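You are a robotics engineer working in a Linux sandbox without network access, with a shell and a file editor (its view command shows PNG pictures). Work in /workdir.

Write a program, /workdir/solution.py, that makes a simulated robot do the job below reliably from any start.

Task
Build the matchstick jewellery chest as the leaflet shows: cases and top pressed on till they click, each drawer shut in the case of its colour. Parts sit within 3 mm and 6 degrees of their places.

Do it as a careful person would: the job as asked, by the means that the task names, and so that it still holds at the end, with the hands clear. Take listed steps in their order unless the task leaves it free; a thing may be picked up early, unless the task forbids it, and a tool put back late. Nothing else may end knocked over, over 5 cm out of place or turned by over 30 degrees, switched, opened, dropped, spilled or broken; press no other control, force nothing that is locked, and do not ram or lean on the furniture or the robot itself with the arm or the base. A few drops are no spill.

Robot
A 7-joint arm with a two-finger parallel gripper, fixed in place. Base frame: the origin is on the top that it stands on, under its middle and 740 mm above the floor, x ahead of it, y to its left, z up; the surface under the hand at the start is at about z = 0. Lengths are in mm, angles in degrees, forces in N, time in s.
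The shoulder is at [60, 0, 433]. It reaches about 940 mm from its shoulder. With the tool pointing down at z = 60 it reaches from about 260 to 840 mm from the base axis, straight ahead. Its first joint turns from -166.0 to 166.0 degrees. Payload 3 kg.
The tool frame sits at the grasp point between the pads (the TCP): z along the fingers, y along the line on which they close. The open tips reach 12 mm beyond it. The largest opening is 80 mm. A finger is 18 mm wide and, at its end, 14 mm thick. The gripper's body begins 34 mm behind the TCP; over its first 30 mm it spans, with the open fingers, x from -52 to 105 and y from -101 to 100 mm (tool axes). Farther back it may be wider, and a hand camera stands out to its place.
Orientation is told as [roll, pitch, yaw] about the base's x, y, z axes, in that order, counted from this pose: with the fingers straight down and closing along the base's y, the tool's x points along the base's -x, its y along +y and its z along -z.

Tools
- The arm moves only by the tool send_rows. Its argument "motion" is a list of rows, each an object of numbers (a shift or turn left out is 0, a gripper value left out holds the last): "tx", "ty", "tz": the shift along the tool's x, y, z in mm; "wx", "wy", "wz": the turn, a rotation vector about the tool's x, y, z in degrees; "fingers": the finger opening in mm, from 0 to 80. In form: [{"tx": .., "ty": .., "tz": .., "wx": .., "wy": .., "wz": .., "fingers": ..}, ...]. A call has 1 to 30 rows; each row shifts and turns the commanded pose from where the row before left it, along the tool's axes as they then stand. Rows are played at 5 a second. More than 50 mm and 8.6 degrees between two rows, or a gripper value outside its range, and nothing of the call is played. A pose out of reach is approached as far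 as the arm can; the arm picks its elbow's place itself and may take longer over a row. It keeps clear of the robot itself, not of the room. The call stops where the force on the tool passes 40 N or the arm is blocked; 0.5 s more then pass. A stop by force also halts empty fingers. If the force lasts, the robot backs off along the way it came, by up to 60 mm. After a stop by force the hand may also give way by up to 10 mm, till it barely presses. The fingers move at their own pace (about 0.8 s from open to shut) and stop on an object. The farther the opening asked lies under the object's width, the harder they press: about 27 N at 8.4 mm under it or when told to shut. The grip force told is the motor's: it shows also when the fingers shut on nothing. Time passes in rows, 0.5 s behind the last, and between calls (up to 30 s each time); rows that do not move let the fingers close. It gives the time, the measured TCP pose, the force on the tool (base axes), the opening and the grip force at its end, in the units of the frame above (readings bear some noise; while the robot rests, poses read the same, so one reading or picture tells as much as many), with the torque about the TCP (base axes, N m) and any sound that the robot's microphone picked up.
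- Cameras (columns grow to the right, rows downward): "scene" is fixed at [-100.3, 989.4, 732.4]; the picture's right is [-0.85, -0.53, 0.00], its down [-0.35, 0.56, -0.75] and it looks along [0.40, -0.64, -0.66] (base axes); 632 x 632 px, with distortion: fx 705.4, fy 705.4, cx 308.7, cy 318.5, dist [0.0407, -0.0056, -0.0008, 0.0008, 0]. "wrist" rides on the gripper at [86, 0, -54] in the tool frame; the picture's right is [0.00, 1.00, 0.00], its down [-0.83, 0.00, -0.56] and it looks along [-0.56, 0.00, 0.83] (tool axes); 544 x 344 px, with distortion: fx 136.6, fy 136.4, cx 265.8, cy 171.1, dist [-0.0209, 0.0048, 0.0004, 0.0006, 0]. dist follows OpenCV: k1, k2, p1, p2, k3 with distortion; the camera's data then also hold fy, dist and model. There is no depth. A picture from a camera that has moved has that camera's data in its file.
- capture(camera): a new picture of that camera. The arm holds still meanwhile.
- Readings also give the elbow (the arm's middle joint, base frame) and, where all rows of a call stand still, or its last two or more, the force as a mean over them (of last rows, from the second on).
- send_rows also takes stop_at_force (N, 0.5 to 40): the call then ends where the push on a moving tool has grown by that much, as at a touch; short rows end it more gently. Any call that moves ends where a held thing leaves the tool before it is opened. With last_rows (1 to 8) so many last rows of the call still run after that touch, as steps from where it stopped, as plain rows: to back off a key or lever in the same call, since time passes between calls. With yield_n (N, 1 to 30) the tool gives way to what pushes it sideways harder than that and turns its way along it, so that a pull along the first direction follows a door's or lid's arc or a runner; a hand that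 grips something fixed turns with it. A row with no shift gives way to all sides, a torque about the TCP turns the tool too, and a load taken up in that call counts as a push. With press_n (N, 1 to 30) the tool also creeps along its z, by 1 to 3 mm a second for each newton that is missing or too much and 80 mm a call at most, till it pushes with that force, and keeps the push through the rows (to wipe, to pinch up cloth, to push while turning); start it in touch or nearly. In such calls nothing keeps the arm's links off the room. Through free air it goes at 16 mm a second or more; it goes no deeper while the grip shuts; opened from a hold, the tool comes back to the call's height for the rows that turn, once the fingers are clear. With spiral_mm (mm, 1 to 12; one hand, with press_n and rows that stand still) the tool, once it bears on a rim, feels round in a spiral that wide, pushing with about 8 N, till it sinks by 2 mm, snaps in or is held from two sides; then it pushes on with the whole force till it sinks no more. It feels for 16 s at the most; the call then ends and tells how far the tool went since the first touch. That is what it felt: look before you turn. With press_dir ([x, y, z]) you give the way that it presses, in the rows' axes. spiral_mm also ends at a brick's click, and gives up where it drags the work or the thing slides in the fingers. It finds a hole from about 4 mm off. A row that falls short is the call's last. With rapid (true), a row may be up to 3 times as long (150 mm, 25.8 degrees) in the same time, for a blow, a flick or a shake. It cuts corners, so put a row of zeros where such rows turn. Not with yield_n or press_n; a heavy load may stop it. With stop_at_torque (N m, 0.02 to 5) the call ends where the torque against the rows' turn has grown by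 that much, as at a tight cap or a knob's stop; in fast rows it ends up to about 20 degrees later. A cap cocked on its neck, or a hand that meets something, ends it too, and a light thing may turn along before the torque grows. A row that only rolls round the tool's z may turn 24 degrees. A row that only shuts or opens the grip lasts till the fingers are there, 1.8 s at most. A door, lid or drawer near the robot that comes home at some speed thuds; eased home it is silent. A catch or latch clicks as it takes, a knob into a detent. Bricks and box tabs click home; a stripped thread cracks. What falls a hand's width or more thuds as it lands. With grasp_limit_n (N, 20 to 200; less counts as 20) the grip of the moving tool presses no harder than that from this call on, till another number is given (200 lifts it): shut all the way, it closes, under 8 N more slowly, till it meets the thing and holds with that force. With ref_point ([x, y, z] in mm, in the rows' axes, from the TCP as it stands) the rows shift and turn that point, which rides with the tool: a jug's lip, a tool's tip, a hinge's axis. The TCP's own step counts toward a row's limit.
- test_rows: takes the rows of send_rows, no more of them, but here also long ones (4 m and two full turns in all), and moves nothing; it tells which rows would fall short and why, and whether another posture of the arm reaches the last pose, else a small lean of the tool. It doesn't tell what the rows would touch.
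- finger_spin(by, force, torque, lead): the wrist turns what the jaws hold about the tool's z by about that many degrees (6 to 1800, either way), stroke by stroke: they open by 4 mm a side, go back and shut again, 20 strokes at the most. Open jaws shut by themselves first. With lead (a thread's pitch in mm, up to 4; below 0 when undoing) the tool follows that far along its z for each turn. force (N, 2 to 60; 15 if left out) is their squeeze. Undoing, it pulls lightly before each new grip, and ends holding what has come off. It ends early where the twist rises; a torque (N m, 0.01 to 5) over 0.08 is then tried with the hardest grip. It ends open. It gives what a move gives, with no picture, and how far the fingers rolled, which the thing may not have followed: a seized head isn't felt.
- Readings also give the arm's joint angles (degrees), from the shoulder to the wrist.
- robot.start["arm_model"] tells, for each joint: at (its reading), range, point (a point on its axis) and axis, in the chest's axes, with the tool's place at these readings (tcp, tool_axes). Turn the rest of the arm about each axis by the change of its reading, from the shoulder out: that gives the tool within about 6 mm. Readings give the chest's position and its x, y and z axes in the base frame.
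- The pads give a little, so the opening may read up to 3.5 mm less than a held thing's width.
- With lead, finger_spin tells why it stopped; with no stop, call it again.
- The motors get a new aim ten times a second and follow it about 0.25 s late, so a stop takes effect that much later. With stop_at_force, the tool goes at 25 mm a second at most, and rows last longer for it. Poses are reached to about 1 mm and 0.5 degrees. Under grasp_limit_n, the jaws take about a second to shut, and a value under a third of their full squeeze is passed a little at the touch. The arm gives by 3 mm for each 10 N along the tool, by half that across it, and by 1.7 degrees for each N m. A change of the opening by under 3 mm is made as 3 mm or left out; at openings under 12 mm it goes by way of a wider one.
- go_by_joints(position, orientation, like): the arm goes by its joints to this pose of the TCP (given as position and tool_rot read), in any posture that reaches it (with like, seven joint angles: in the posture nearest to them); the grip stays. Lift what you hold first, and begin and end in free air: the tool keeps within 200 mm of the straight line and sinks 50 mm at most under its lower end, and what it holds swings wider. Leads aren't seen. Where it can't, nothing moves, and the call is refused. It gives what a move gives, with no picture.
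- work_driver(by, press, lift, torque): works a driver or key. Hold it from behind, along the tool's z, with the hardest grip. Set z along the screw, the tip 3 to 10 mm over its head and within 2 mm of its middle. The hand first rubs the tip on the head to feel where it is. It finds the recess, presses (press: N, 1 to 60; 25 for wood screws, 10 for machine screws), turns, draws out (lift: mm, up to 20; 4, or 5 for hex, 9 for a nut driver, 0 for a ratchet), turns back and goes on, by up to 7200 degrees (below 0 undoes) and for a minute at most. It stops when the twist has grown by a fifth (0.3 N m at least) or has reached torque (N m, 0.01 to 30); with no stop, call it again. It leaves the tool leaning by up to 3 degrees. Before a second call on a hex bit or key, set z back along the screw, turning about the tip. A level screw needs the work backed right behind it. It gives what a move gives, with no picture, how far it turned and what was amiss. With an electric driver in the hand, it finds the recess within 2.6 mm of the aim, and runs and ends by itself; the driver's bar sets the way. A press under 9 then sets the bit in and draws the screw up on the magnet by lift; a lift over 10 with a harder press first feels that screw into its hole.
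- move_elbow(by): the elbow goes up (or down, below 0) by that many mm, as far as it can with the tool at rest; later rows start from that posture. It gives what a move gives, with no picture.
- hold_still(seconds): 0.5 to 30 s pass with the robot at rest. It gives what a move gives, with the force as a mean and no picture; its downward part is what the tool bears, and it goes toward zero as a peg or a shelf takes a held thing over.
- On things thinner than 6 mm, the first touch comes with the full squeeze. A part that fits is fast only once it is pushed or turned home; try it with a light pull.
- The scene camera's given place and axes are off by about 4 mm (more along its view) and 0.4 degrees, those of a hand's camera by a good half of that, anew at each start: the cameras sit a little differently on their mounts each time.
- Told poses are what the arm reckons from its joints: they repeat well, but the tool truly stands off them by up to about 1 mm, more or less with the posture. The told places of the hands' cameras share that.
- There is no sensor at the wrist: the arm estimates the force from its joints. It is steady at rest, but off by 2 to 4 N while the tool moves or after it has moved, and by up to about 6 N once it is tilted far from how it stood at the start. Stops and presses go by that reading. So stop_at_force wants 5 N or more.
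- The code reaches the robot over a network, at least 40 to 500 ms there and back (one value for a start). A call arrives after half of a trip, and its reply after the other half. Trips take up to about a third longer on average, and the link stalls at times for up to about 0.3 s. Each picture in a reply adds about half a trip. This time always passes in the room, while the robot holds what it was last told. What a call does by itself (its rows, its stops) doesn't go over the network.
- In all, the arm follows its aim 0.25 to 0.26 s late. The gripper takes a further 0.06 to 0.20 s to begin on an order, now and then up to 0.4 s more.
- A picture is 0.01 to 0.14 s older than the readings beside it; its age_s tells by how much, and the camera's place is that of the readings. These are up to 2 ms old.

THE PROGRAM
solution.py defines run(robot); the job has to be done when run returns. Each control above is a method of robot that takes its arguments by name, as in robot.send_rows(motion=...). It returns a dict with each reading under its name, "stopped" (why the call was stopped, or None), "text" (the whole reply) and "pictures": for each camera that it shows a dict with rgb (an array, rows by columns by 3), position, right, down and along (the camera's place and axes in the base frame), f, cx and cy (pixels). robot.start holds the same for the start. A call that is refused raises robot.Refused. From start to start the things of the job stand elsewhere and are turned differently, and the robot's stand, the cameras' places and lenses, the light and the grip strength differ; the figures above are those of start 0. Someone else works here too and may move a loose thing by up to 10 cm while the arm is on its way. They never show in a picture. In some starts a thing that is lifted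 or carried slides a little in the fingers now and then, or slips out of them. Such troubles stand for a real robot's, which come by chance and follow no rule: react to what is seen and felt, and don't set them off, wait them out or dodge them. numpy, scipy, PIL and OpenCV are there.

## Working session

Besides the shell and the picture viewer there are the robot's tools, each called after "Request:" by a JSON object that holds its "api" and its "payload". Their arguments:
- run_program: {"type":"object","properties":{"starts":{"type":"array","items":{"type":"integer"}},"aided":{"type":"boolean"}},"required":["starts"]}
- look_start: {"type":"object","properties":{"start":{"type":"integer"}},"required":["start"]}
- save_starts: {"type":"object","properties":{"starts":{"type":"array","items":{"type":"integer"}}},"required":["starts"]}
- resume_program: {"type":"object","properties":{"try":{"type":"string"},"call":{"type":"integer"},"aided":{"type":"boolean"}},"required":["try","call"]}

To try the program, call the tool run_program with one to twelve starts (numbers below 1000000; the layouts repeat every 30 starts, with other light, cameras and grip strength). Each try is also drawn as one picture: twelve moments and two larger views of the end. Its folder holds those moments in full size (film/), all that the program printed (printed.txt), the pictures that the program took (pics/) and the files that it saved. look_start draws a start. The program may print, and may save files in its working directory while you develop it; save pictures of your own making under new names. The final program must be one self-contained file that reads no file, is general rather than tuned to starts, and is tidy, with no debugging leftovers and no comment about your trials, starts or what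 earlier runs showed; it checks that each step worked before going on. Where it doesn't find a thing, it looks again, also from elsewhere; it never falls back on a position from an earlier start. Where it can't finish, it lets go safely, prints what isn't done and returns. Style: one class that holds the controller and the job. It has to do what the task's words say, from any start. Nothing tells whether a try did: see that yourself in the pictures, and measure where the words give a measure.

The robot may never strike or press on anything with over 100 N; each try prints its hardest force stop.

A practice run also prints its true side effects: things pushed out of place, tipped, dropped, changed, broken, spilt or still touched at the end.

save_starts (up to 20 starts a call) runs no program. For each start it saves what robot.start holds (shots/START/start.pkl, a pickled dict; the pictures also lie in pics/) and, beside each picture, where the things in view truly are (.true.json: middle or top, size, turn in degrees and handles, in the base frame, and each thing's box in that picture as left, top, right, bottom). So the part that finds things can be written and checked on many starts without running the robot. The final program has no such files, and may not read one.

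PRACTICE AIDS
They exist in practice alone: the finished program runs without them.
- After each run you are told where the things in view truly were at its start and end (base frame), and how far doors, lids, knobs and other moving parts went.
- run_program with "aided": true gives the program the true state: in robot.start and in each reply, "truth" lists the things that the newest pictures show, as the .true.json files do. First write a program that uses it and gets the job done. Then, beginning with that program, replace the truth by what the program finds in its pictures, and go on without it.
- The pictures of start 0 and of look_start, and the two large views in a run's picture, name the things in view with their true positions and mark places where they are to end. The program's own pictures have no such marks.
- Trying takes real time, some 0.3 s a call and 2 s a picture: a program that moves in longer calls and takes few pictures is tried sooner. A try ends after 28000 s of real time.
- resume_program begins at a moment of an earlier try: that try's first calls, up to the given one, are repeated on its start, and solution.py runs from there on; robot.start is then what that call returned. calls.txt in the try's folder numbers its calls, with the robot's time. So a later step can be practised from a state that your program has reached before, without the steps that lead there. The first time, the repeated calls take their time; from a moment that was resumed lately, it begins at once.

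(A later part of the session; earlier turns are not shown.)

```bash
cd /workdir/dev/v2; sed -n 660,953p job.py
```

```text
        for places in self.free_places(name):
            choice = self.choose_grip(name, options, lambda grip: any(self.fits_at(name, place, grip) > 0.7 for place in places))
            if choice:
                return choice
        return None

    def take(self, name, expected, grip, just_seen):
        """Takes the part with this grip. Gives False if a closer look or the fingers show that it lies otherwise."""
        self.loose[name] = expected
        if not self.travel(self.hover(name, expected, expected @ grip)):
            return False
        self.fingers(span(name, grip))
        view = self.picture()
        pose = self.locate([self.setting(view, name)], name, expected)[1]
        if self.shows(view, name, pose):
            self.loose[name] = pose
        elif not just_seen:
            self.lost[name] = self.loose.pop(name)
        self.survey(view, name)
        self.find([view], self.lost)
        pose = self.loose.get(name)
        if pose is None or apart(pose, expected) > 12 or self.fits_at(name, pose, grip) <= 0:
            return False
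        grasp = pose @ grip
        hover = self.hover(name, pose, grasp)
        self.failed_grips.append(grasp)
        self.move(hover)
        self.lost[name] = self.loose.pop(name)
        self.move(shifted(grasp, (0, 0, 3)), 5, stop_at_force=9)
        self.settle(grasp, 0.6)
        self.fingers(0)
        if abs(self.opening - width(name, grip)) > 3.5:
            self.fingers(span(name, grip))
            self.move(hover, 5)
            return False
        self.failed_grips.pop()
        del self.lost[name]
        self.held, self.in_hand = name, shifted(inv(grip), (inv(self.pose) @ grasp)[:3, 3] * (1, 0, 1))
        self.clicked = False
        self.move(hover, 5)
        return True

    def holding_at(self, place):
        return place @ inv(self.in_hand)

    def let_go(self):
        name, self.held = self.held, None
        self.fingers(span(name, inv(self.in_hand)))

    def free_places(self, name):
        """Lists of poses on the board in which to put the part down, those that help most toward its seat first."""
        final = DRAWER_GRIP if kind(name) == 'drawer' else min(self.grips(name, HERE), key=lambda option: option[0])[2]
        spots = [self.board @ frame((u, v, 0)) for u in (-66, 0, 70) for v in (150, 190, 230, 270, -150, -210, -270)]
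        room = [room_for(name, spot, self.obstacles(name)[2:]) for spot in spots]
        upright = [spot for spot, gap in zip(spots, room) if gap > 15 and self.fits_at(name, spot, final) > 0.7]
        roomy = [spot for spot, gap in zip(spots, room) if gap > 40]
        turned = [spot @ frame(yaw=yaw) for spot in roomy[:2] + roomy[4:5] for yaw in self.random.permutation(range(0, 360, 90))]
        on_end = [spot @ resting(name, *tilts) for spot in turned for tilts in TUMBLES[kind(name)] if tilts[0] < 180]
        if name != 'mirror':
            yield from (upright, turned)
        if kind(name) in ('mirror', 'cone'):
            yield [place for place in on_end if self.final_grip(name, place)]
        yield from (on_end, upright)

    def free_place(self, name):
        grip = inv(self.in_hand)
        return next((place for places in self.free_places(name) for place in places if self.fits_at(name, place, grip) > 0.5), None)

    def set_on(self, place):
        """Lowers the held part to a place and lets go. It counts as lost if it met something on the way."""
        name = self.held
        try:
            self.move(shifted(self.holding_at(place), (0, 0, 2)), 5, stop_at_force=9)
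            self.move(shifted(self.holding_at(place), (0, 0, -0.5)), 2)
            self.loose[name] = place
        except RuntimeError:
            self.lost[name] = place
        self.let_go()
        self.move(self.hover(name, place, self.pose))

    def put_down(self):
        name = self.held
        for _ in range(6):
            place = self.free_place(name)
            if place is not None and self.travel(self.hover(name, place, self.holding_at(place))):
                view = self.picture()
                self.see_held(view)
                self.survey(view)
                self.find([view], self.lost)
                if room_for(name, place, self.boxes()) > 10 and self.fits_at(name, place, inv(self.in_hand)) > 0:
                    return self.set_on(place)
        raise RuntimeError(f'no room to put the {name} down')

    def fetch(self, name):
        """Gets the part into the hand, held as its seat needs it."""
        for _ in range(8):
            missed = name in self.lost
            if missed:
                self.track_down(name)
            final = self.final_grip(name, self.loose[name])
            choice = final or self.interim_grip(name)
            if not choice:
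                self.lost[name] = self.loose.pop(name)
                break
            if self.take(name, *choice, missed):
                if final:
                    return
                self.put_down()
        raise RuntimeError(f'no way to take the {name}')

    # ---- the job

    def line_up(self, name, offset):
        """Brings the held part to an offset from its seat, till a new look agrees."""
        for _ in range(4):
            if self.fits_seat(name, inv(self.in_hand)) <= 0:
                break
            self.settle(self.holding_at(self.foot @ SEATS[name] @ frame(offset)))
            if self.clicked or self.see_both():
                return
        raise RuntimeError(f'the {name} cannot be lined up with its seat')

    def bring(self, name, offset):
        if not self.travel(self.holding_at(self.foot @ SEATS[name] @ frame(offset))):
            raise RuntimeError(f'no way to the seat of the {name}')
        self.see_both()

    def push_down(self, force, free):
        """Lowers the tool till something clicks or it bears force more than free."""
        for _ in range(24):
            if self.clicked or self.force[2] - free > force:
                break
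            self.nudge((0, 0, -1.5))

    def lower_in(self, name):
        """Feels the held part into its seat, and presses a case or the top home."""
        depth = DEPTHS[kind(name)]
        self.bring(name, (0, 0, depth + 22))
        step = 0.8 if name == 'mirror' else 1.4
        for x, y in ((0, 0), (0, 0), (1, 0), (-1, 0), (0, 1), (0, -1), (2, 0), (-2, 0), (1, 1), (-1, -1), (1, -1), (-1, 1)):
            self.line_up(name, (0, 0, depth + 4))
            goal = self.holding_at(self.foot @ SEATS[name] @ frame((step * x, step * y, 0)))
            if not self.clicked:
                self.settle(shifted(goal, (0, 0, depth + 1.5)))
            free = self.force[2]
            self.push_down(7, free)
            if self.clicked or self.pose[2, 3] - goal[2, 3] < 0.6 * depth:
                self.push_down(21 if kind(name) in CLICKING else 0, free)
                self.nudge((0, 0, self.pose[2, 3] - self.aim[2, 3]))
                return
            self.move(shifted(self.pose, (0, 0, 4)), 4)
        raise RuntimeError(f'the {name} does not find its seat')

    def press_home(self, name):
        """Presses on the middle of a part with shut fingers."""
        over = self.foot @ SEATS[name] @ tool((0, 0, 54), heading(self.pose) - heading(self.foot))
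        self.move(over)
        self.fingers(0)
        self.move(shifted(over, (0, 0, -3 if kind(name) == 'case' else -22)), 6)
        self.push_down(32, self.force[2])
        self.move(over, 6)
        self.fingers(66)

    def leave_on_seat(self, name):
        self.let_go()
        self.built.append(name)
        self.move(self.hover(name, self.foot @ SEATS[name], self.pose), 8)

    def put_on(self, name):
        if name not in self.built:
            self.fetch(name)
            self.lower_in(name)
            self.leave_on_seat(name)
        offset = self.see_placed(name)
        if not self.clicked and (offset is None or norm(offset[:3, 3]) > 3):
            self.built.remove(name)
            self.lost[name] = self.foot @ SEATS[name]
            raise RuntimeError(f'the {name} is not on its seat')
        if not self.clicked and kind(name) in CLICKING:
            self.press_home(name)
            if not self.clicked:
                raise RuntimeError(f'the {name} does not click')

    def at_knob(self, name, x, z=9.5):
        return self.foot @ SEATS[name] @ tool((x, 0, z), 180, 60)

    def shut(self, name):
        """Pushes a drawer by its knob till it is seen shut."""
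        self.fingers(0)
        for stop in (-53.5, -52.5, -51.5):
            self.move(self.at_knob(name, -78), 10)
            self.move(self.at_knob(name, stop - 4), 3)
            self.settle(self.at_knob(name, stop))
            self.move(self.at_knob(name, -78, 15), 10)
            offset = self.see_placed(name)
            if offset is not None and offset[0, 3] > -1.3:
                return
        raise RuntimeError(f'the {name} does not shut')

    def feed(self, name, offset):
        """Moves the held drawer on to an offset from its seat, and tells whether it got there or pushed the chest."""
        self.move(self.holding_at(self.foot @ SEATS[name] @ frame(offset)), 2)
        view = self.picture()
        steady = self.see_held(view)
        reached = inv(self.see_chest(view) @ SEATS[name]) @ self.pose @ self.in_hand
        return steady and reached[0, 3] > offset[0] - 2.3

    def slide_in(self, name):
        self.fetch(name)
        self.bring(name, (-72, 0, 8))
        for y, z in ((0, 1.3), (0, 1.3), (0, 0.7), (0, 1.9), (0.8, 1.3), (-0.8, 1.3), (0, 2.5)):
            self.line_up(name, (-56.5, y, z))
            self.settle(self.holding_at(self.foot @ SEATS[name] @ frame((-55, y, z))), 0.35)
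            if self.feed(name, (-46.5, y, z)) and self.feed(name, (-40, y, z)):
                break
            self.draw_out(name)
            self.see_both()
        else:
            raise RuntimeError(f'the {name} does not go into its case')
        self.move(self.holding_at(self.foot @ SEATS[name] @ frame((-20, 0, 1))), 3)
        self.let_go()
        self.built.append(name)
        self.move(self.at_knob(name, -78, 12), 10)

    def put_in(self, name):
        if name not in self.built:
            self.slide_in(name)
        self.shut(name)

    def draw_out(self, name):
        depth = (inv(self.foot @ SEATS[name]) @ self.pose @ self.in_hand)[0, 3]
        self.move(shifted(self.pose, self.foot[:3, 0] * (-62 - depth)), 3)

    def recover(self, name):
        """Gets the hand free after something went wrong."""
        self.note(self.robot.hold_still(seconds=1))
        self.aim = self.pose
        at_case = self.held and kind(name) == 'drawer' and apart(self.holding_at(self.foot @ SEATS[name]), self.pose) < 60
        if self.slipped():
            self.lost[name], self.held = self.pose @ self.in_hand, None
        if self.held and self.clicked:
            self.leave_on_seat(name)
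        elif self.held:
            if at_case:
                self.draw_out(name)
            else:
                self.move(shifted(self.pose, (0, 0, 20)), 5)
            self.put_down()
            if name in self.loose:
                self.lost[name] = self.loose.pop(name)
        elif at_case:
            self.fingers(54)
            self.move(self.at_knob(name, -78, 15), 10)
            if self.see_placed(name) is not None:
                del self.lost[name]
                self.built.append(name)
        else:
            self.fingers(min(80, self.opening + 13))
            self.move(shifted(self.pose, (0, 0, 35)), 8)

    def fit_part(self, name):
        self.failed_grips, self.unreached = [], []
        for attempt in range(6):
            try:
                if attempt:
                    self.recover(name)
                return self.put_in(name) if kind(name) == 'drawer' else self.put_on(name)
            except RuntimeError as trouble:
                print(f'Trouble: {trouble}.')
        raise RuntimeError(f'the {name} could not be fitted')

    def withdraw(self):
        """Sets down what is still held on whatever lies under it, and lifts the hand clear."""
        with contextlib.suppress(RuntimeError, self.robot.Refused):
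            if self.held:
                self.move(shifted(self.pose, (0, 0, -self.pose[2, 3])), 5, stop_at_force=7)
        with contextlib.suppress(RuntimeError, self.robot.Refused):
            if self.held:
                self.let_go()
            self.move(shifted(self.pose, (0, 0, 60)))

    def build(self):
        to_do = list(SEATS)[1:]
        try:
            self.find_board()
            self.lost = dict.fromkeys(to_do, self.board)
            self.take_stock(self.calibrate())
            while to_do:
                self.fit_part(to_do[0])
                del to_do[0]
            print('The chest is built.')
        except (RuntimeError, self.robot.Refused) as trouble:
            print(f'Stopped, as {trouble}. Not done: {", ".join(to_do)}.')
        self.withdraw()
```

```bash
cd /workdir/dev/v2; cat geo.py; cat vis.py
```

```text
import contextlib
import itertools

import cv2
import numpy as np
from numpy.linalg import inv, norm
from scipy.sparse import csr_matrix
from scipy.sparse.csgraph import dijkstra
from scipy.spatial import cKDTree
from scipy.spatial.transform import Rotation


def frame(position=(0, 0, 0), yaw=0, pitch=0, roll=0):
    pose = np.eye(4)
    pose[:3, :3] = Rotation.from_euler('xyz', [roll, pitch, yaw], degrees=True).as_matrix()
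    pose[:3, 3] = position
    return pose


DOWN = np.diag([-1.0, 1.0, -1.0, 1.0])


def tool(position, yaw=0, pitch=0, roll=0):
    return frame(position, yaw, pitch, roll) @ DOWN


def shifted(pose, by):
    pose = pose.copy()
    pose[:3, 3] += by
    return pose


def heading(pose):
    return np.degrees(np.arctan2(-pose[0, 1], pose[1, 1]))


def turn_between(a, b):
    return Rotation.from_matrix(a[:3, :3].T @ b[:3, :3]).as_rotvec(degrees=True)


def blend(a, b, shares):
    poses = np.tile(np.eye(4), (len(shares), 1, 1))
    poses[:, :3, 3] = a[:3, 3] + np.outer(shares, b[:3, 3] - a[:3, 3])
    turns = Rotation.from_rotvec(np.outer(shares, turn_between(a, b)), degrees=True)
    poses[:, :3, :3] = a[:3, :3] @ turns.as_matrix()
    return poses


def rows_through(poses):
    rows = []
    for a, b in zip(poses, poses[1:]):
        values = [*(a[:3, :3].T @ (b[:3, 3] - a[:3, 3])), *turn_between(a, b)]
        rows.append(dict(zip(('tx', 'ty', 'tz', 'wx', 'wy', 'wz'), map(float, values))))
    return rows


def box(x, y, z, pose=np.eye(4)):
    spans = np.array([x, y, z], float)
    return pose @ frame(spans.mean(1)), np.abs(spans[:, 1] - spans[:, 0]) / 2


def gaps(poses_a, halves_a, poses_b, halves_b):
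    """Clearances between two broadcast sets of boxes, by their separating axes."""
    turn_a = np.swapaxes(poses_a[..., :3, :3], -1, -2)
    turn = turn_a @ poses_b[..., :3, :3]
    size = np.abs(turn)
    shift = (turn_a @ (poses_b[..., :3, 3] - poses_a[..., :3, 3])[..., None])[..., 0]
    faces_a = np.abs(shift) - halves_a - (size * halves_b[..., None, :]).sum(-1)
    faces_b = np.abs((turn * shift[..., None]).sum(-2)) - halves_b - (size * halves_a[..., None]).sum(-2)
    i, j = [1, 2, 0], [2, 0, 1]
    edges = (np.abs(shift[..., j, None] * turn[..., i, :] - shift[..., i, None] * turn[..., j, :])
             - halves_a[..., i, None] * size[..., j, :] - halves_a[..., j, None] * size[..., i, :]
             - halves_b[..., None, i] * size[..., j] - halves_b[..., None, j] * size[..., i])
    edges = np.where(size < 0.999, edges / np.sqrt(np.maximum(1 - turn ** 2, 1e-6)), -np.inf)
    return np.maximum(np.maximum(faces_a.max(-1), faces_b.max(-1)), edges.max((-1, -2)))


from geo import *
from scipy.ndimage import map_coordinates

COLOURS = ('red', 'green', 'blue', 'yellow')
TINTS = {'room': (170, 170, 170), 'hand': (150, 150, 150), 'mat': (55, 58, 62), 'glass': (45, 47, 50),
         'wood': (179, 122, 66), 'sticks': (114, 80, 44), 'pale': (175, 132, 78), 'brown': (95, 55, 31), 'dark': (28, 19, 11),
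         'felt': (60, 15, 12), 'red': (120, 25, 16), 'green': (30, 70, 24), 'blue': (24, 36, 95), 'yellow': (160, 122, 25)}
STUFF = {name: k for k, name in enumerate(TINTS)}
PAINT = np.array(list(TINTS.values()), float)


def moved(pose, points):
    return points @ pose[:3, :3].T + pose[:3, 3]


def prism(stuff, bottom, top):
    after = np.roll(bottom, -1, 0)
    axis = np.cross(bottom[1] - bottom[0], bottom[2] - bottom[1])
    normals = np.r_[np.cross(after - bottom, top - bottom), [-axis, axis]]
    normals /= norm(normals, axis=1, keepdims=True)
    offsets = (normals * np.r_[bottom, bottom[:1], top[:1]]).sum(1)
    edges = np.stack([np.r_[bottom, top, bottom], np.r_[after, np.roll(top, -1, 0), top]], 1)
    return np.c_[normals, offsets], edges, STUFF[stuff]


def block(stuff, x, y, z):
    (x0, x1), (y0, y1), z = (np.sort(s) if np.ndim(s) else (-s, s) for s in (x, y, z))
    return prism(stuff, *(np.array([(x0, y0, h), (x1, y0, h), (x1, y1, h), (x0, y1, h)], float) for h in z))


def turned(stuff, radii, z, pose=np.eye(4), sides=16):
    angles = np.arange(sides) * 2 * np.pi / sides
    return prism(stuff, *(moved(pose, np.c_[r * np.cos(angles), r * np.sin(angles), np.full(sides, h)])
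                          for r, h in zip(radii, z)))


def shape(*solids):
    planes, edges, stuffs = zip(*solids)
    counts = [len(p) for p in planes]
    edges = np.concatenate(edges)
    middle = (edges.min((0, 1)) + edges.max((0, 1))) / 2
    return {'planes': np.concatenate(planes), 'firsts': np.cumsum([0] + counts[:-1]), 'edges': edges,
            'solid': np.repeat(np.arange(len(counts)), counts), 'stuff': np.array(stuffs),
            'solids': solids, 'middle': middle, 'radius': norm(edges - middle, axis=2).max()}


def cast(bodies, origin, rays):
    """Depth, stuff, normal and body that each unit ray meets first."""
    depth, normal = np.full(len(rays), np.inf), np.zeros((len(rays), 3))
    stuff, body = np.zeros(len(rays), int), np.full(len(rays), -1)
    for k, (model, pose) in enumerate(bodies):
        middle = moved(pose, model['middle']) - origin
        near = np.flatnonzero(middle @ middle - np.maximum(rays @ middle, 0) ** 2 < model['radius'] ** 2)
        if not len(near):
            continue
        normals = model['planes'][:, :3] @ pose[:3, :3].T
        slope = rays[near] @ normals.T + 1e-12
        reach = (model['planes'][:, 3] - normals @ (origin - pose[:3, 3])) / slope
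        entries = np.where(slope < 0, reach, -np.inf)
        enter = np.maximum.reduceat(entries, model['firsts'], 1)
        leave = np.minimum.reduceat(np.where(slope > 0, reach, np.inf), model['firsts'], 1)
        enter[(enter > leave) | (enter < 0)] = np.inf
        first = enter.min(1) < depth[near] - 1e-6
        near, solid = near[first], enter[first].argmin(1)
        face = np.where(model['solid'] == solid[:, None], entries[first], -np.inf).argmax(1)
        depth[near], normal[near], stuff[near], body[near] = enter[first].min(1), normals[face], model['stuff'][solid], k
    return depth, stuff, normal, body


def develop(shot):
    lens = np.array([[shot['f'], 0, shot['cx']], [0, shot['fy'], shot['cy']], [0, 0, 1]])
    maps = cv2.initUndistortRectifyMap(lens, np.array(shot['dist']), None, lens, shot['rgb'].shape[1::-1], cv2.CV_32FC1)
    place = np.eye(4)
    place[:3, :3] = Rotation.from_matrix(np.array([shot['right'], shot['down'], shot['along']]).T).as_matrix()
    place[:3, 3] = shot['position']
    rgb = cv2.remap(shot['rgb'].astype(np.float32), *maps, cv2.INTER_CUBIC, borderMode=cv2.BORDER_REPLICATE)
    rgb = np.maximum(rgb, 0)
    return {'rgb': rgb, 'likeness': likeness(rgb), 'lens': lens, 'place': place, 'hand': place}


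def project(view, points):
    seen = moved(inv(view['place']), points) @ view['lens'].T
    return seen[..., :2] / np.maximum(seen[..., 2:], 1)


def rays_of(view, pixels):
    rays = np.c_[pixels, np.ones(len(pixels))] @ inv(view['lens']).T @ view['place'][:3, :3].T
    return rays / norm(rays, axis=1, keepdims=True)


def within(view, pixels, margin=0):
    return ((pixels >= margin) & (pixels <= np.array(view['rgb'].shape[1::-1]) - 1 - margin)).all(-1)


def outline(view, model, pose, others):
    """Points on the visible edges of a body, the directions across them, their runs and the stuffs on both sides."""
    ends, origin = moved(pose, model['edges']), view['place'][:3, 3]
    counts = np.clip(np.rint(norm(np.diff(project(view, ends), axis=1)[:, 0], axis=1) / 1.5), 1, 240).astype(int)
    edge = np.repeat(np.arange(len(ends)), counts)
    share = (np.arange(len(edge)) - (np.cumsum(counts) - counts)[edge] + 0.5) / counts[edge]
    tangents = (ends[:, 1] - ends[:, 0])[edge]
    points = ends[edge, 0] + share[:, None] * tangents
    across, distance = unit(np.cross(tangents, points - origin)), norm(points - origin, axis=1)
    met = cast([(model, pose)] + others, origin, unit(np.r_[points - 0.04 * across, points + 0.04 * across] - origin))
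    depth, stuff, normal, body = (a.reshape(2, len(edge), *a.shape[1:]) for a in met)
    keep = (((np.abs(depth - distance) < 0.6) & (body == 0)).any(0) & (depth > distance - 0.6).all(0)
            & ((stuff[0] != stuff[1]) | ((normal[0] * normal[1]).sum(1) < 0.7) | (depth.max(0) > distance + 6))
            & (stuff != STUFF['hand']).all(0) & within(view, project(view, points), 3))
    marks = np.c_[edge, (share * np.ceil(counts / 8)[edge]).astype(int), stuff.T][keep]
    marks, run = np.unique(marks, axis=0, return_inverse=True)
    return points[keep], across[keep], run.ravel(), marks[:, 2:], edge[keep], share[keep]


def unit(vectors):
    return vectors / (norm(vectors, axis=-1, keepdims=True) + 1e-9)


def steps_seen(view, model, pose, others, reach):
    """For each run of edge points: the offsets (pixels) and strengths of the colour steps that the picture shows near it."""
    points, across, run, stuffs, edge, share = outline(view, model, pose, others)
    if not len(run):
        return None
    pixels = project(view, points)
    way = (project(view, points + 0.1 * across) - pixels) / 0.1
    offsets = np.arange(-reach - 1.25, reach + 1.3, 0.5)
    spots = (pixels[:, None] + offsets[:, None] * unit(way)[:, None]).astype(np.float32)
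    counts = np.bincount(run)
    mean = csr_matrix((1 / counts[run], (run, np.arange(len(run)))))
    profile = (mean @ cv2.remap(view['rgb'], spots, None, cv2.INTER_CUBIC).reshape(len(run), -1)).reshape(len(counts), -1, 3)
    change = profile[:, 3:] - profile[:, :-3]
    level = norm(profile[:, 3:] + profile[:, :-3], axis=2) / 2
    expected = unit(np.array([PAINT[stuffs[:, 1]] * shade - PAINT[stuffs[:, 0]] for shade in (0.55, 1, 1.8)]))
    step = np.maximum(np.einsum('rkc,src->srk', change, expected).max(0), 1e-3)
    before, here, after = step[:, :-2], step[:, 1:-1], step[:, 2:]
    peak = (here > before) & (here >= after)
    offsets = offsets[2:-3] + 0.25 + 0.25 * (after - before) / np.maximum(2 * here - before - after, 1e-6) * peak
    contrast = here * (here / (norm(change, axis=2)[:, 1:-1] + 1e-2)) / (8 + 0.15 * level[:, 1:-1] + 12 / np.sqrt(counts)[:, None])
    return {'offsets': offsets, 'strengths': peak * contrast ** 2 / (1 + contrast ** 2), 'weights': np.minimum(counts / 8, 1),
            'rates': mean @ (np.c_[across, np.cross(points, across)] * norm(way, axis=1, keepdims=True)),
            'mean': mean, 'edge': edge, 'share': share, 'n3': across * norm(way, axis=1, keepdims=True), 'points': points, 'stuffs': stuffs, 'run': run}


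def levers(about):
    """The twist in the base frame that each shift (mm) and turn (degree) in the given frame makes."""
    turn = about[:3, :3] * np.radians(1)
    return np.block([[about[:3, :3], np.cross(about[:3, 3], turn.T).T], [np.zeros((3, 3)), turn]])


def twist(values):
    pose = frame(values[:3])
    pose[:3, :3] = Rotation.from_rotvec(values[3:], degrees=True).as_matrix()
    return pose


def pull(seen, expected, width):
    """Each run's likeliest offset near the expected one, and its weight."""
    likely = seen['strengths'] * np.exp(-0.5 * ((seen['offsets'] - expected[:, None]) / width) ** 2)
    best = likely.argmax(1)[:, None]
    return np.take_along_axis(seen['offsets'], best, 1)[:, 0], likely.max(1) * seen['weights']


def refine(views, model, pose, about, spread, prior, reaches=(3, 2), mount=(0,) * 6):
    """Fits pose to the pictures. It may shift and turn in the frame about by spread, counted from prior."""
    scales = np.r_[spread, mount]
    start = inv(about) @ pose @ inv(prior) @ about
    state = np.r_[start[:3, 3], turn_between(np.eye(4), start), np.zeros(6)]
    for reach in reaches:
        here = about @ twist(state[:6])
        pose, found = here @ inv(about) @ prior, []
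        for view in views:
            view = {**view, 'place': view['hand'] @ twist(state[6:]) @ inv(view['hand']) @ view['place']}
            seen = steps_seen(view, model, pose, view['others'], reach)
            if seen:
                seen['rates'] = seen['rates'] @ np.c_[levers(here), -levers(view['hand'])]
                found.append(seen)
        if not found:
            return {'pose': pose, 'score': 0, 'support': 0, 'mount': np.eye(4), 'doubt': np.array(spread), 'runs': 0}
        seen = {key: np.concatenate([s[key] for s in found]) for key in ('offsets', 'strengths', 'weights', 'rates')}
        rates, change = seen['rates'] * scales, np.zeros(12)
        for width in np.linspace(reach / 2, reach / 3, 5):
            offsets, weights = pull(seen, rates @ change, width)
            normal = rates.T @ (rates * weights[:, None]) * GAIN + np.eye(12)
            change = np.linalg.solve(normal, rates.T @ (weights * offsets) * GAIN - state / np.maximum(scales, 1e-3) * (scales > 0))
        state = state + change * scales
    total = seen['weights'].sum()
    return {'pose': about @ twist(state[:6]) @ inv(about) @ prior, 'score': weights.sum() - BASE * total, 'support': weights.sum() / total,
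            'mount': twist(state[6:]), 'doubt': (np.sqrt(np.diag(inv(normal))) * scales)[:6], 'runs': total}


GAIN, BASE = 2., 0.15


def search(view, model, pose, about, spread, reach, tries=6, draw=np.random.default_rng(0)):
    """The best fit among the likeliest poses within reach (pixels) of pose."""
    seeds = [pose]
    seen = steps_seen(view, model, pose, view['others'], reach)
    if seen:
        rates = seen['rates'] @ levers(about)
        changes = draw.uniform(-1, 1, (6000, 6)) * spread * draw.uniform(0.3, 2, (6000, 1))
        grid = np.arange(-reach - 3, reach + 3.1, 0.5)
        table = np.stack([pull(seen, np.full(len(rates), offset), 1.2)[1] for offset in grid], 1)
        offsets = changes @ rates.T
        scores = table[np.arange(len(rates)), np.clip(np.rint(2 * (offsets - grid[0])), 0, len(grid) - 1).astype(int)].sum(1)
        for _ in range(tries):
            best = scores.argmax()
            seeds.append(about @ twist(changes[best]) @ inv(about) @ pose)
            scores[np.sqrt(((offsets - offsets[best]) ** 2).mean(1)) < 1.8] = -1
    return max((refine([view], model, seed, about, spread, pose, (4, 3, 2)) for seed in seeds), key=score)


def chroma(rgb):
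    logs = np.log(rgb + 8)
    return logs[..., 0] - logs[..., 1] + 1j * (logs[..., 2] - logs[..., 1])


def likeness(rgb):
    """How much each pixel looks like each stuff, from 0 to 1."""
    rgb = cv2.GaussianBlur(rgb, (0, 0), 0.6)
    red, green, blue = np.moveaxis(rgb, 2, 0)
    unclipped = green * np.minimum(1.25, (green / (blue + 1)) ** 0.7)
    rgb[..., 0] += np.clip((red - 225) / 20, 0, 1) * np.maximum(unclipped - red, 0)
    colour = chroma(rgb)
    plain = colour[np.abs(colour) < 0.25]
    colour = colour - np.median(plain.real) - 1j * np.median(plain.imag)
    grey = np.exp(-0.5 * (np.abs(colour) / 0.16) ** 2)
    maps = []
    for name, tint in zip(TINTS, chroma(PAINT)):
        width = {'green': 0.5, 'blue': 0.6, 'red': 0.33, 'felt': 0.4, 'yellow': 0.17}.get(name, 0.24)
        hue = np.exp(-0.5 * (np.angle(colour * np.conj(tint)) / width) ** 2)
        maps.append(grey if abs(tint) < 0.2 else hue * (1 - grey))
    bright = np.log(rgb.mean(2) + 8)
    dark = np.clip(0.1 + np.percentile(bright, 15) - bright, 0, 0.7) / 0.7
    maps[STUFF['dark']] = np.maximum(dark, 0.15 * (1 - grey))
    maps[STUFF['sticks']] *= 1 - 0.6 * dark
    return np.array(maps, np.float32)


def sprite(model, way):
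    """Points on and around a body as seen from a direction, with their stuffs and weights."""
    if way not in model.setdefault('sprites', {}):
        toward = unit(np.array(way, float))
        side = unit(np.cross(toward, (0.01, 0.02, 1)))
        axes = np.array([side, np.cross(toward, side)])
        flat = (model['edges'][:, 0] - model['middle']) @ axes.T
        grid = np.mgrid[-1:1:60j, -1:1:60j].reshape(2, -1).T * (np.abs(flat).max(0) * 1.25 + 5)
        origin = model['middle'] + 8 * model['radius'] * toward
        rays = unit(model['middle'] + grid @ axes - origin)
        depth, stuff, _, body = cast([(model, np.eye(4))], origin, rays)
        points = origin + rays * np.where(body < 0, 8 * model['radius'], depth)[:, None]
        gap = cKDTree(grid[body == 0]).query(grid)[0]
        stuff[(body < 0) & ((gap < 2) | (gap > 7))] = -1
        kinds, counts = np.unique(stuff[stuff >= 0], return_counts=True)
        counts = (1.6 * np.sqrt(counts)).astype(int)
        shuffled = np.random.default_rng(0).permutation(len(stuff))
        chosen = np.concatenate([shuffled[stuff[shuffled] == kind][:count] for kind, count in zip(kinds, counts)])
        weights = counts * np.where(kinds >= STUFF['red'], 2.5 if way[2] > -2 else 0.5, 1)
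        model['sprites'][way] = points[chosen], stuff[chosen], counts, weights / weights.sum()
    return model['sprites'][way]


def resemblance(view, model, poses):
    ways = np.einsum('ni,nij->nj', view['place'][:3, 3] - poses[:, :3, 3] - poses[:, :3, :3] @ model['middle'], poses[:, :3, :3])
    ways = np.rint(4 * unit(ways)).astype(int)
    codes = ways @ (100, 10, 1)
    cameras = (view['lens'] @ inv(view['place'])[:3] @ poses).astype(np.float32)
    scores = np.zeros(len(poses))
    height, width = view['rgb'].shape[:2]
    for code in np.unique(codes):
        group = np.flatnonzero(codes == code)
        points, stuff, counts, weights = sprite(model, tuple(ways[group[0]]))
        x, y, z = np.moveaxis(cameras[group] @ np.c_[points, np.ones(len(points))].T.astype(np.float32), 1, 0)
        z = np.maximum(z, 1)
        x, y = np.clip(x / z + 0.5, 0, width - 1).astype(int), np.clip(y / z + 0.5, 0, height - 1).astype(int)
        means = np.add.reduceat(view['likeness'][stuff, y, x], np.cumsum(counts) - counts, 1) / counts
        scores[group] = np.exp(np.log(0.1 + 0.9 * means) @ weights)
    return scores


def colours_at(view, points):
    return cv2.remap(view['rgb'], project(view, points)[None].astype(np.float32), None, cv2.INTER_LINEAR)[0]


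def vividness(view, model, pose):
    """How strongly the picture shows the colour of a small, plain body where it would lie."""
    points = moved(pose, model['middle'] + 0.7 * (model['edges'][:, 0] - model['middle']))
    return (chroma(colours_at(view, points)) * np.conj(chroma(PAINT[model['stuff'][0]]))).real.mean()


def hunt(view, model, seeds, jitter, count, sway=0, settle=np.asarray, draw=np.random.default_rng(0)):
    """The poses, slid, turned and swayed a little from the seeds, at which the picture looks most like the body."""
    if not len(seeds):
        return []
    scores = resemblance(view, model, seeds)
    best = []
    while len(best) < 3 * count and scores.max() > 0:
        best.append(seeds[scores.argmax()])
        scores[(norm(seeds[:, :3, 3] - best[-1][:3, 3], axis=1) < 4 * jitter)
               & ((seeds[:, :3, :3] * best[-1][:3, :3]).sum((1, 2)) > 2.6)] = 0
    best = np.array(best)
    for share in np.repeat((1, 0.6, 0.3), 3 if sway else 1):
        changes = draw.normal(0, share, (60, 5)) * (jitter, jitter, sway, sway, 6)
        changes[0] = 0
        trials = np.repeat(best[:, None], 60, 1)
        trials[..., :3, :3] = Rotation.from_rotvec(changes[:, 2:], degrees=True).as_matrix() @ trials[..., :3, :3]
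        trials[..., :2, 3] += changes[:, :2]
        trials = settle(trials.reshape(-1, 4, 4))
        scores = resemblance(view, model, trials).reshape(len(best), 60)
        best = trials.reshape(-1, 60, 4, 4)[np.arange(len(best)), scores.argmax(1)]
    scores = scores.max(1)
    return [best[k] for k in np.argsort(-scores)[:count] if scores[k] > 0.45]


def score(fit):
    return fit['score']


def spread_over(places, rests, turn):
    """Every resting pose at every place and every heading."""
    turned_rests = np.array([frame(yaw=yaw) @ rest for rest in rests for yaw in range(0, 360, turn)])
    poses = np.repeat(turned_rests[None], len(places), 0)
    poses[..., :3, 3] += places[:, None]
    return poses.reshape(-1, 4, 4)


def joined(*bodies):
    solids = []
    for model, pose in bodies:
        for planes, edges, stuff in model['solids']:
            normals = planes[:, :3] @ pose[:3, :3].T
            solids.append((np.c_[normals, planes[:, 3] + normals @ pose[:3, 3]], moved(pose, edges), stuff))
    return shape(*solids)


def among(view, others, hiding=()):
    """The view, with the pixels that the bodies in hiding account for made neutral."""
    mask = np.zeros(view['rgb'].shape[:2], np.uint8)
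    for model, pose in hiding:
        for _, edges, _ in model['solids']:
            corners = np.clip(project(view, moved(pose, edges[:, 0])), -5000, 5000)
            cv2.fillConvexPoly(mask, cv2.convexHull(np.rint(corners).astype(np.int32)), 1)
    return {**view, 'others': others, 'likeness': np.where(mask, np.float32(0.3), view['likeness']),
            'overlap': np.r_[np.where(mask, np.float32(0.6), view['likeness'][:1]), view['likeness'][1:]],
            'colourful': np.where(mask, 0, 1 - view['likeness'][0])}


def overlapping(view):
    """The view for a body that may lie in front of the known ones."""
    return {**view, 'likeness': view['overlap']}


def dropper(bodies, model, middle):
    """A function that lowers poses of the model near middle till they touch the bodies or level 0."""
    cells = np.mgrid[-300:301:3, -300:301:3, 0:1].reshape(3, -1).T + np.r_[middle[:2], 0]
    origin = np.r_[middle[:2], 1e5]
    rays = unit(cells - origin)
    ground = np.maximum(origin[2] + cast(bodies, origin, rays)[0] * rays[:, 2], 0).reshape(201, 201)
    hull = np.concatenate([model['edges'][:, 0] + share * np.diff(model['edges'], axis=1)[:, 0] for share in (0, 0.25, 0.5, 0.75)])
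    hull = hull[np.unique(np.rint((hull - model['middle']) / 9), axis=0, return_index=True)[1]]

    def drop(poses):
        x, y, z = np.moveaxis(poses[:, :3].astype(np.float32) @ np.c_[hull, np.ones(len(hull))].T.astype(np.float32), 1, 0)
        i, j = (np.clip((values - centre) / 3 + 100.5, 0, 200).astype(np.int16) for values, centre in zip((x, y), middle))
        poses[:, 2, 3] += (ground[i, j] - z).max(1)
        return poses

    return drop


def colourful(view, places, size):
    """Those places at which the picture shows something with colour that is not accounted for."""
    pixels = project(view, places)
    inside = within(view, pixels, 4)
    x, y = pixels[inside].astype(int).T
    return places[inside][cv2.blur(view['colourful'], (size, size))[y, x] > 0.2]
```

```bash
cd /workdir/dev/v2; cat models.py; cat dims.json; cat spy.py; cat exp4.py; cat make.py; cat ../lg.sh
```

```text
from vis import *
D = dict(
 c_x=29., c_y=29., c_px=29., c_pf=29., c_py=29., c_pz0=27.3, c_pz1=30., c_t=24., c_tz=34., c_oy=24., c_oz0=7., c_oz1=27.2,
 d_y=23., d_b=26., d_f=-23., d_iy=20.3, d_ib=23.3, d_if=-20.3, d_z=19., d_fl=3., d_hf=-26.3, d_hz0=15.5, d_hz1=19., d_ff=-26., d_kr=5.7, d_kx0=30.5, d_kx1=39.5, d_kz=9.5,
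 t_x=29., t_y=42., t_hx=29.2, t_hy=42.2, t_hz0=10.8, t_hz1=13.9, t_px=26., t_py=39., t_pz=14., t_s0=16., t_s1=23., t_sy=29., t_gx=-12., t_gy=27., t_gr=2.5, t_gz=25.,
 f_x=45., f_y=52., f_hx=45.2, f_hy=52.2, f_hz0=10.8, f_hz1=13.9, f_px=42., f_py=49., f_pz=14., f_t=24., f_tz=18.,
 k_x0=46.5, k_x1=56.5, k_xl=28., k_y0=53.5, k_y1=63.5, k_yl=26., k_z=10.,
 m_x=3., m_bz=65., m_y=28., m_hz0=62.5, m_hz1=66., m_gy=21., m_gz0=17., m_gz1=52., h_x=9., h_y=36., h_z=10.,
 o_r=8.5, o_z0=11., o_r1=8.5, o_r2=2.7, o_z1=35.,
 b_0=-120., b_1=180., b_y=340.)
def build(D):
    class d: pass
    d.__dict__; [setattr(d, k, v) for k, v in D.items()]
    M = {}
    for c in COLOURS:
        M[c + ' case'] = shape(block('sticks', d.c_x, d.c_y, (0, d.c_pz0)), block('dark', (-d.c_x - .02, -20), d.c_oy, (d.c_oz0, d.c_pz0)),
                               block(c, d.c_x, d.c_y, (d.c_pz0, d.c_pz1)), block('wood', d.c_t, d.c_t, (d.c_pz1, d.c_tz)), block('wood', 24.5, 24.5, (-.02, 0)))
        M[c + ' drawer'] = shape(block('pale', (d.d_if, d.d_ib), d.d_iy, (0, 2)), block('felt', (d.d_if, d.d_ib), d.d_iy, (2, d.d_fl)),
                                 *(block('pale', (d.d_f, d.d_b), (s * d.d_iy, s * d.d_y), (0, d.d_z)) for s in (-1, 1)),
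                                 block('pale', (d.d_ib, d.d_b), d.d_iy, (0, d.d_z)), block('pale', (d.d_f, d.d_if), d.d_iy, (0, d.d_z)),
                                 block('sticks', (d.d_hf, d.d_f), d.d_y, (0, d.d_hz1 - 3)), block(c, (d.d_hf, d.d_f), d.d_y, (d.d_hz1 - 3, d.d_hz1)),
                                 turned(c, (d.d_kr, d.d_kr), (d.d_kx0, d.d_kx1), frame((0, 0, d.d_kz), pitch=-90), 12))
    M['top'] = shape(block('sticks', d.t_x, d.t_y, (0, d.t_hz0)), block('red', d.t_x, d.t_y, (d.t_hz0, d.t_hz1)), block('brown', d.t_px, d.t_py, (10, d.t_hz1 + .02)),
                     block('dark', (d.t_s0, d.t_s1), d.t_sy, (10, d.t_hz1 + .04)),
                     *(turned('wood', (d.t_gr, d.t_gr), (10, d.t_gz), frame((d.t_gx, s * d.t_gy, 0)), 8) for s in (-1, 1)))
    M['foot'] = shape(block('sticks', d.f_x, d.f_y, (0, d.f_hz0)), block('red', d.f_x, d.f_y, (d.f_hz0, d.f_hz1)), block('brown', d.f_px, d.f_py, (10, d.f_hz1 + .02)),
                      block('wood', d.f_t, d.f_t, (10, d.f_tz)))
    M['cleats'] = shape(*(block('wood', (s * d.k_x0, s * d.k_x1), d.k_xl, (0, d.k_z)) for s in (-1, 1)),
                        *(block('wood', d.k_yl, (s * d.k_y0, s * d.k_y1), (0, d.k_z)) for s in (-1, 1)))
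    M['mirror'] = shape(block('wood', (0, d.m_x), d.m_y, (0, d.m_bz)), block('wood', (-d.m_x, 0), d.m_y, (0, d.m_hz0)), block('red', (-d.m_x, -0.5), d.m_y, (d.m_hz0, d.m_hz1)),
                        block('glass', (-d.m_x - .02, 0), d.m_gy, (d.m_gz0, d.m_gz1)))
    M['holder'] = shape(block('wood', d.h_x, d.h_y, (0, d.h_z)))
    M['left cone'] = M['right cone'] = shape(turned('wood', (d.o_r, d.o_r), (0, d.o_z0)), turned('wood', (d.o_r, d.o_r2), (d.o_z0, d.o_z1)))
    M['board'] = shape(block('mat', (d.b_0, d.b_1), d.b_y, (-.02, 0)), block('sticks', (d.b_0, d.b_1), d.b_y, (-19, -.02)))
    M['stand'] = joined((M['mirror'], np.eye(4)), (M['holder'], np.eye(4)))
    M['nest'] = joined((M['cleats'], np.eye(4)), (M['foot'], np.eye(4)))
    M['bench'] = joined((M['nest'], np.eye(4)), (M['board'], np.eye(4)))
    return M
def hand(opening):
    S = [block('hand', (-60, 19), 104, (-100, -33))]
    for s in (-1, 1):
        def ring(y0, y1, z):
            y0, y1 = sorted((s * (opening / 2 + y0), s * (opening / 2 + y1)))
            return np.array([(-9.5, y0, z), (9.5, y0, z), (9.5, y1, z), (-9.5, y1, z)], float)
        S += [prism('hand', ring(0, 15, -4), ring(0, 15, 12.5)), prism('hand', ring(14, 27, -18), ring(6, 15, -4)),
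              prism('hand', ring(10, 27, -34), ring(10, 27, -18))]
    return shape(*S)
{"c_x": 28.768420007677822, "c_y": 28.996386769986575, "c_px": 28.823452033563665, "c_pf": 28.856195718794215, "c_py": 28.906948959500923, "c_pz0": 26.697659362477594, "c_pz1": 29.892527005467073, "c_t": 23.53601221295963, "c_tz": 32.781132696365106, "c_oy": 23.74985570211109, "c_oz0": 7.651575034458233, "c_oz1": 27.130831420685368, "d_y": 23.284593343230203, "d_b": 26.783571139732516, "d_f": -23.997013348047314, "d_iy": 21.084770111646726, "d_ib": 23.632625908840478, "d_if": -21.67010401427547, "d_z": 18.66224061503234, "d_fl": 4.04510113495007, "d_hf": -26.607276115870054, "d_hz0": 17.184618205484334, "d_hz1": 18.50000000767042, "d_ff": -26.181212348633437, "d_kr": 5.656729292188192, "d_kx0": 31.055890714648957, "d_kx1": 39.29624287116139, "d_kz": 9.930197257531134, "t_x": 28.78572198441844, "t_y": 41.90791182468594, "t_hx": 28.7515304134927, "t_hy": 41.64151823781638, "t_hz0": 10.139902973611923, "t_hz1": 14.58483709582617, "t_px": 26.08728059764142, "t_py": 39.78129515400101, "t_pz": 14.0, "t_s0": 16.597444731260367, "t_s1": 23.041825757190118, "t_sy": 28.592391904979355, "t_gx": -11.146045587690312, "t_gy": 27.07513247770441, "t_gr": 2.578642043612285, "t_gz": 24.272105360888435, "f_x": 44.76172064878713, "f_y": 52.054961293511745, "f_hx": 45.331755817908856, "f_hy": 51.811592859272274, "f_hz0": 9.99999987781181, "f_hz1": 13.381627689100823, "f_px": 42.31324322373702, "f_py": 49.59233512014664, "f_pz": 14.0, "f_t": 23.59610459298979, "f_tz": 16.450144422796456, "k_x0": 45.47819597878642, "k_x1": 56.89342088978125, "k_xl": 30.6907767307, "k_y0": 52.2293739743626, "k_y1": 64.0897438431383, "k_yl": 26.934595893934365, "k_z": 8.935095889675932, "m_x": 2.99999998382376, "m_bz": 61.30080114390736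, "m_y": 27.79548643270483, "m_hz0": 62.23173260040896, "m_hz1": 64.95439775855452, "m_gy": 21.853527204159963, "m_gz0": 20.391838225643742, "m_gz1": 51.933923032450764, "h_x": 9.484806635513337, "h_y": 33.210083566820195, "h_z": 8.951365932520721, "o_r": 8.73528176618402, "o_z0": 10.136232596909522, "o_r1": 8.72612032437606, "o_r2": 2.5310757948432103, "o_z1": 33.606586262458194, "b_0": -119.34515361568641, "b_1": 179.12296669102602, "b_y": 339.1446254781707, "s_case": 29.98965927690163, "s_0": 14.21107403228668, "m_hx": -0.5, "s_dx": -2.5, "s_dz": 7.2, "s_mx": 19.8, "s_mz": 7.6}

import pickle, traceback, time
LOG = open('log.txt', 'w')
np.set_printoptions(suppress=True, precision=1, linewidth=200)
def log(*a):
    LOG.write(' '.join(str(x) for x in a) + '\n'); LOG.flush()
print = lambda *a: log('PRINT', *a)
KNOWN = ('time_s','position','tool_rot','ft_force','torque','opening','gripper_force','joint angles','elbow','joints allow','chest','mean force')
def extra(r): return [l for l in r['text'].split('\n') if not l.startswith(KNOWN + ('stops so far',))]
TRUE = {'foot': 'chest foot', 'top': 'chest top', 'mirror': 'little mirror', 'left cone': 'ring cone', 'right cone': 'ring cone'}
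for c in COLOURS:
    TRUE[c + ' case'] = c + ' drawer case'; TRUE[c + ' drawer'] = c + ' little drawer'
def vec(T): return np.r_[T[:3, 3], turn_between(np.eye(4), T)]
class Spy:
    Refused = property(lambda s: s.r.Refused)
    def __init__(s, robot): s.r = robot; s.start = robot.start; s.n = 0; s.truth = robot.start.get('truth', []); s.t = 0; s.shot = None
    def __getattr__(s, k):
        f = getattr(s.r, k)
        def g(**kw):
            r = f(**kw); s.n += 1; s.t = r.get('time_s', s.t)
            if r.get('truth') is not None: s.truth = r['truth']
            e = extra(r)
            if k == 'capture': s.shot = r['pictures'][kw['camera']]
            elif k == 'test_rows':
                if 'fall short' in r['text']: log('  #%d test' % s.n, r['text'][:100].replace('\n', ' '))
            elif e and k != 'hold_still' and not (k == 'move_elbow' and 'out of reach' in e[0]) and e != ['heard: snap']: log('  #%d %.0fs' % (s.n, s.t), k, r['position'], r['ft_force'], r['opening'], e)
            return r
        return g
_search = search
FITS = []; DRIFT = []; RATED = []
def search(*a, **k):
    f = _search(*a, **k); FITS.append(f); return f
class Logged(ChestBuilder):
    nsnap = 0
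    def state(self): return {k: (dict(v) if isinstance(v, dict) else list(v) if isinstance(v, list) else v) for k, v in self.__dict__.items() if k not in ('robot', 'random')}
    def picture(self):
        import inspect
        p0 = self.pose; v = super().picture(); DRIFT.append(norm((p0 - self.pose)[:3, 3])); st = [f.function for f in inspect.stack()[1:7]]
        tag = next((f for f in st if f in ('calibrate', 'look_down_on', 'take', 'put_down', 'see_placed', 'line_up', 'bring', 'feed', 'slide_in')), st[0])
        c = dict(self.robot.shot); c['png'] = cv2.imencode('.png', c.pop('rgb'))[1].tobytes()
        pickle.dump(dict(self.state(), cam=c, truth=self.robot.truth, tag=tag, call=self.robot.n), open('snap_%03d_wrist_%s.pkl' % (self.nsnap, tag), 'wb')); self.nsnap += 1
        return v
    def err(self, name, pose):
        ts = [t for t in self.robot.truth if t['name'] == TRUE[name]]
        if not ts: return ''
        c = moved(pose, np.array(BOUNDS[kind(name)]).mean(1)); t = min(ts, key=lambda t: norm(c - t['centre']))
        d = (c - t['centre']) @ self.board[:3, :3]; a = 0 if kind(name) == 'cone' else (heading(pose) - t['yaw'] - 90 + 180) % 360 - 180
        bad = norm(d) > 3.5 or (abs(a) > 3 and t['tilt'] < 45) or abs(tilt(pose) - t['tilt']) > 3
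        return ('BAD' if bad else 'err') + ' %s a%.0f t%.0f/%d' % (d, a, tilt(pose), t['tilt'])
    def calibrate(self):
        r = super().calibrate(); log('mount', self.mount[:3, 3].round(2).tolist(), 'board', self.board[:3, 3], '%.2f' % heading(self.board), self.err('foot', self.foot)); return r
    def found(self, name, pose):
        e = self.err(name, pose); super().found(name, pose)
        if self.built[1:] or len(self.lost) < 2 or e.startswith('BAD'): log('  FOUND', self.nsnap - 1, name, vec(inv(self.board) @ pose)[:3], e, '%.2f' % next(r for r, p in RATED[::-1] if p is pose))
    def take_stock(self, views):
        super().take_stock(views); log('take stock', self.nsnap, 'cpu %.0f' % time.process_time())
        if self.lost: log('  NOT IN STOCK', list(self.lost))
    def track_down(self, name):
        n = self.nsnap; t = time.process_time()
        try: super().track_down(name)
        finally:
            ts = [t for t in self.robot.truth if t['name'] == TRUE[name]]
            log('  looked', self.nsnap - n, '%.0fs' % (time.process_time() - t), name in self.loose, [(moved(inv(self.board), np.array(t['centre'])).round().tolist(), t['tilt']) for t in ts])
    def locate(self, views, name, pose):
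        r = super().locate(views, name, pose); self.last_best = (r[0], FITS[-1]['support']); RATED.append(r); return r
    def survey(self, view, skip=None):
        import inspect
        before = set(self.loose); super().survey(view, skip); f = inspect.stack()[1]
        if f.function == 'take':
            n = f.frame.f_locals['name']; log(' hover', self.nsnap - 1, n, '%.2f/%.2f' % self.last_best, n in self.loose and self.err(n, self.loose[n]))
        for n in before - set(self.loose): log('  GONE', self.nsnap - 1, n, self.err(n, self.lost[n]))
    def see_held(self, view):
        FITS.clear(); old = self.in_hand; r = super().see_held(view); about = frame(self.pose[:3, 3], heading(self.pose))
        d = vec(inv(about) @ self.pose @ self.in_hand @ inv(old) @ inv(self.pose) @ about)
        log('  held' if r else '  SLID', self.nsnap - 1, d[[0, 1, 2, 4]], ' '.join('%.1f/%.2f' % (f['score'], f['support']) for f in FITS), self.err(self.held, self.pose @ self.in_hand)); return r
    def see_chest(self, view):
        FITS.clear(); old = self.foot; r = super().see_chest(view)
        log('  LEANS %.1f' % tilt(r) if r is not self.foot else '  chest', self.nsnap - 1, vec(inv(self.board) @ r)[[0, 1, 2, 5]], ' '.join('%.1f/%.2f' % (f['score'], f['support']) for f in FITS), self.err('foot', r) if r is not self.foot else ''); return r
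    def feed(self, name, offset):
        f0 = self.force; r = super().feed(name, offset); log('  fed' if r else '  JAM', offset, vec(inv(self.foot @ SEATS[name]) @ self.pose @ self.in_hand)[:3], (self.force - f0) @ self.foot[:3, :3]); return r
    def see_placed(self, name):
        r = super().see_placed(name); log('PLACED', name, self.nsnap - 1, r is not None and vec(r), self.err(name, self.foot @ SEATS[name]), '#%d t%.0f' % (self.robot.n, self.robot.t)); return r
    def push_down(self, force, free):
        super().push_down(force, free); r = self.clicked
        if self.held: log('  pushed', r, vec(inv(self.foot @ SEATS[self.held]) @ self.pose @ self.in_hand)[:3], '%.0fN' % (self.force[2] - free))
        else: log('  PRESSED', r, '%.0fN' % (self.force[2] - free))
        return r
    def take(self, name, *choice):
        log('take', name, choice[1][:3, 3], np.array(self.angles(choice[0] @ choice[1])) - (heading(self.board), 0, 0, 0), '#%d t%.0f' % (self.robot.n, self.robot.t)); return super().take(name, *choice)
    def travel(self, goal):
        t = time.process_time(); r = super().travel(goal); t = time.process_time() - t
        if t > 4 or abs(self.joints[2]) > 40 or not r: log('  travel', r, '%.1fs' % t, vec(inv(self.board) @ goal)[:3], self.joints.round())
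        return r
def run(robot):
    try: Logged(Spy(robot)).build(); log('END cpu %.0f drift %.2f %.2f' % (time.process_time(), np.median(DRIFT or [0]), max(DRIFT or [0])))
    except Exception: log(traceback.format_exc())

class Dropping(Logged):
    chance = {'case': 0.3, 'top': 0.5, 'drawer': 0.3, 'mirror': 0.6, 'cone': 0.5}; dropping = False
    def bring(self, name, offset):
        self.done = getattr(self, 'done', [])
        self.dice = getattr(self, 'dice', None) or np.random.default_rng(int(self.robot.start['pictures']['scene']['f'] * 1000))
        self.dropping = name not in self.done and self.dice.random() < self.chance[kind(name)]
        self.done.append(name)
        try: return super().bring(name, offset)
        finally: self.dropping = False
    def play(self, rows, **options):
        if not self.dropping: return super().play(rows, **options)
        self.dropping = False; name = self.held
        k = int(self.dice.uniform(0.3, 1) * (len(rows) - 2)); super().play(rows[:max(k - 8, 1)]); k0 = max(k - 8, 1)
        rest = [dict(r) for r in rows[k0:k + 2]] + [{}]; rest[max(0, len(rest) - 4)]['fingers'] = float(min(80, self.opening + 14))
        self.held = None; super().play(rest); self.fingers(0); self.held = name
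        log('DROP', name, '%d/%d' % (k, len(rows)), vec(inv(self.board) @ self.pose @ self.in_hand)[:3], '#%d' % self.robot.n)
        self.aim = self.pose
        raise RuntimeError('dropped')
def run(robot):
    try: Dropping(Spy(robot)).build(); log('END cpu %.0f' % time.process_time())
    except Exception: log(traceback.format_exc())
import json,sys,re
geo=open('geo.py').read(); vis=open('vis.py').read().split('\n',2)[2]; mod=open('models.py').read().split('\n',1)[1]
D=json.load(open('dims.json'))
out=geo+vis+'\n\n'+mod+'D.update(%r)\nMODELS = build(D)\n'%{k:round(v,2) for k,v in D.items()}+open('job.py').read()
open('lib.py','w').write(out)
open('/workdir/solution.py','w').write(out+''.join(open(f).read() for f in sys.argv[1:]))
#!/bin/bash
for d in /workdir/runs/$1_${2:-*}; do echo == $(basename $d); grep -v -E "^  (held|chest|fed|pushed True)|^ hover.* err|^take|^PLACED.*(err|BAD)|^  FOUND [0-9] |^  FOUND 1[0-4] .*cone.* err|^mount|test would|^PRINT Trouble: dropped|^  pushed False \[[-0-9. ]* -?[012]\.[0-9]? *\] " $d/log.txt | cut -c1-150 | head -${3:-30}; done
```

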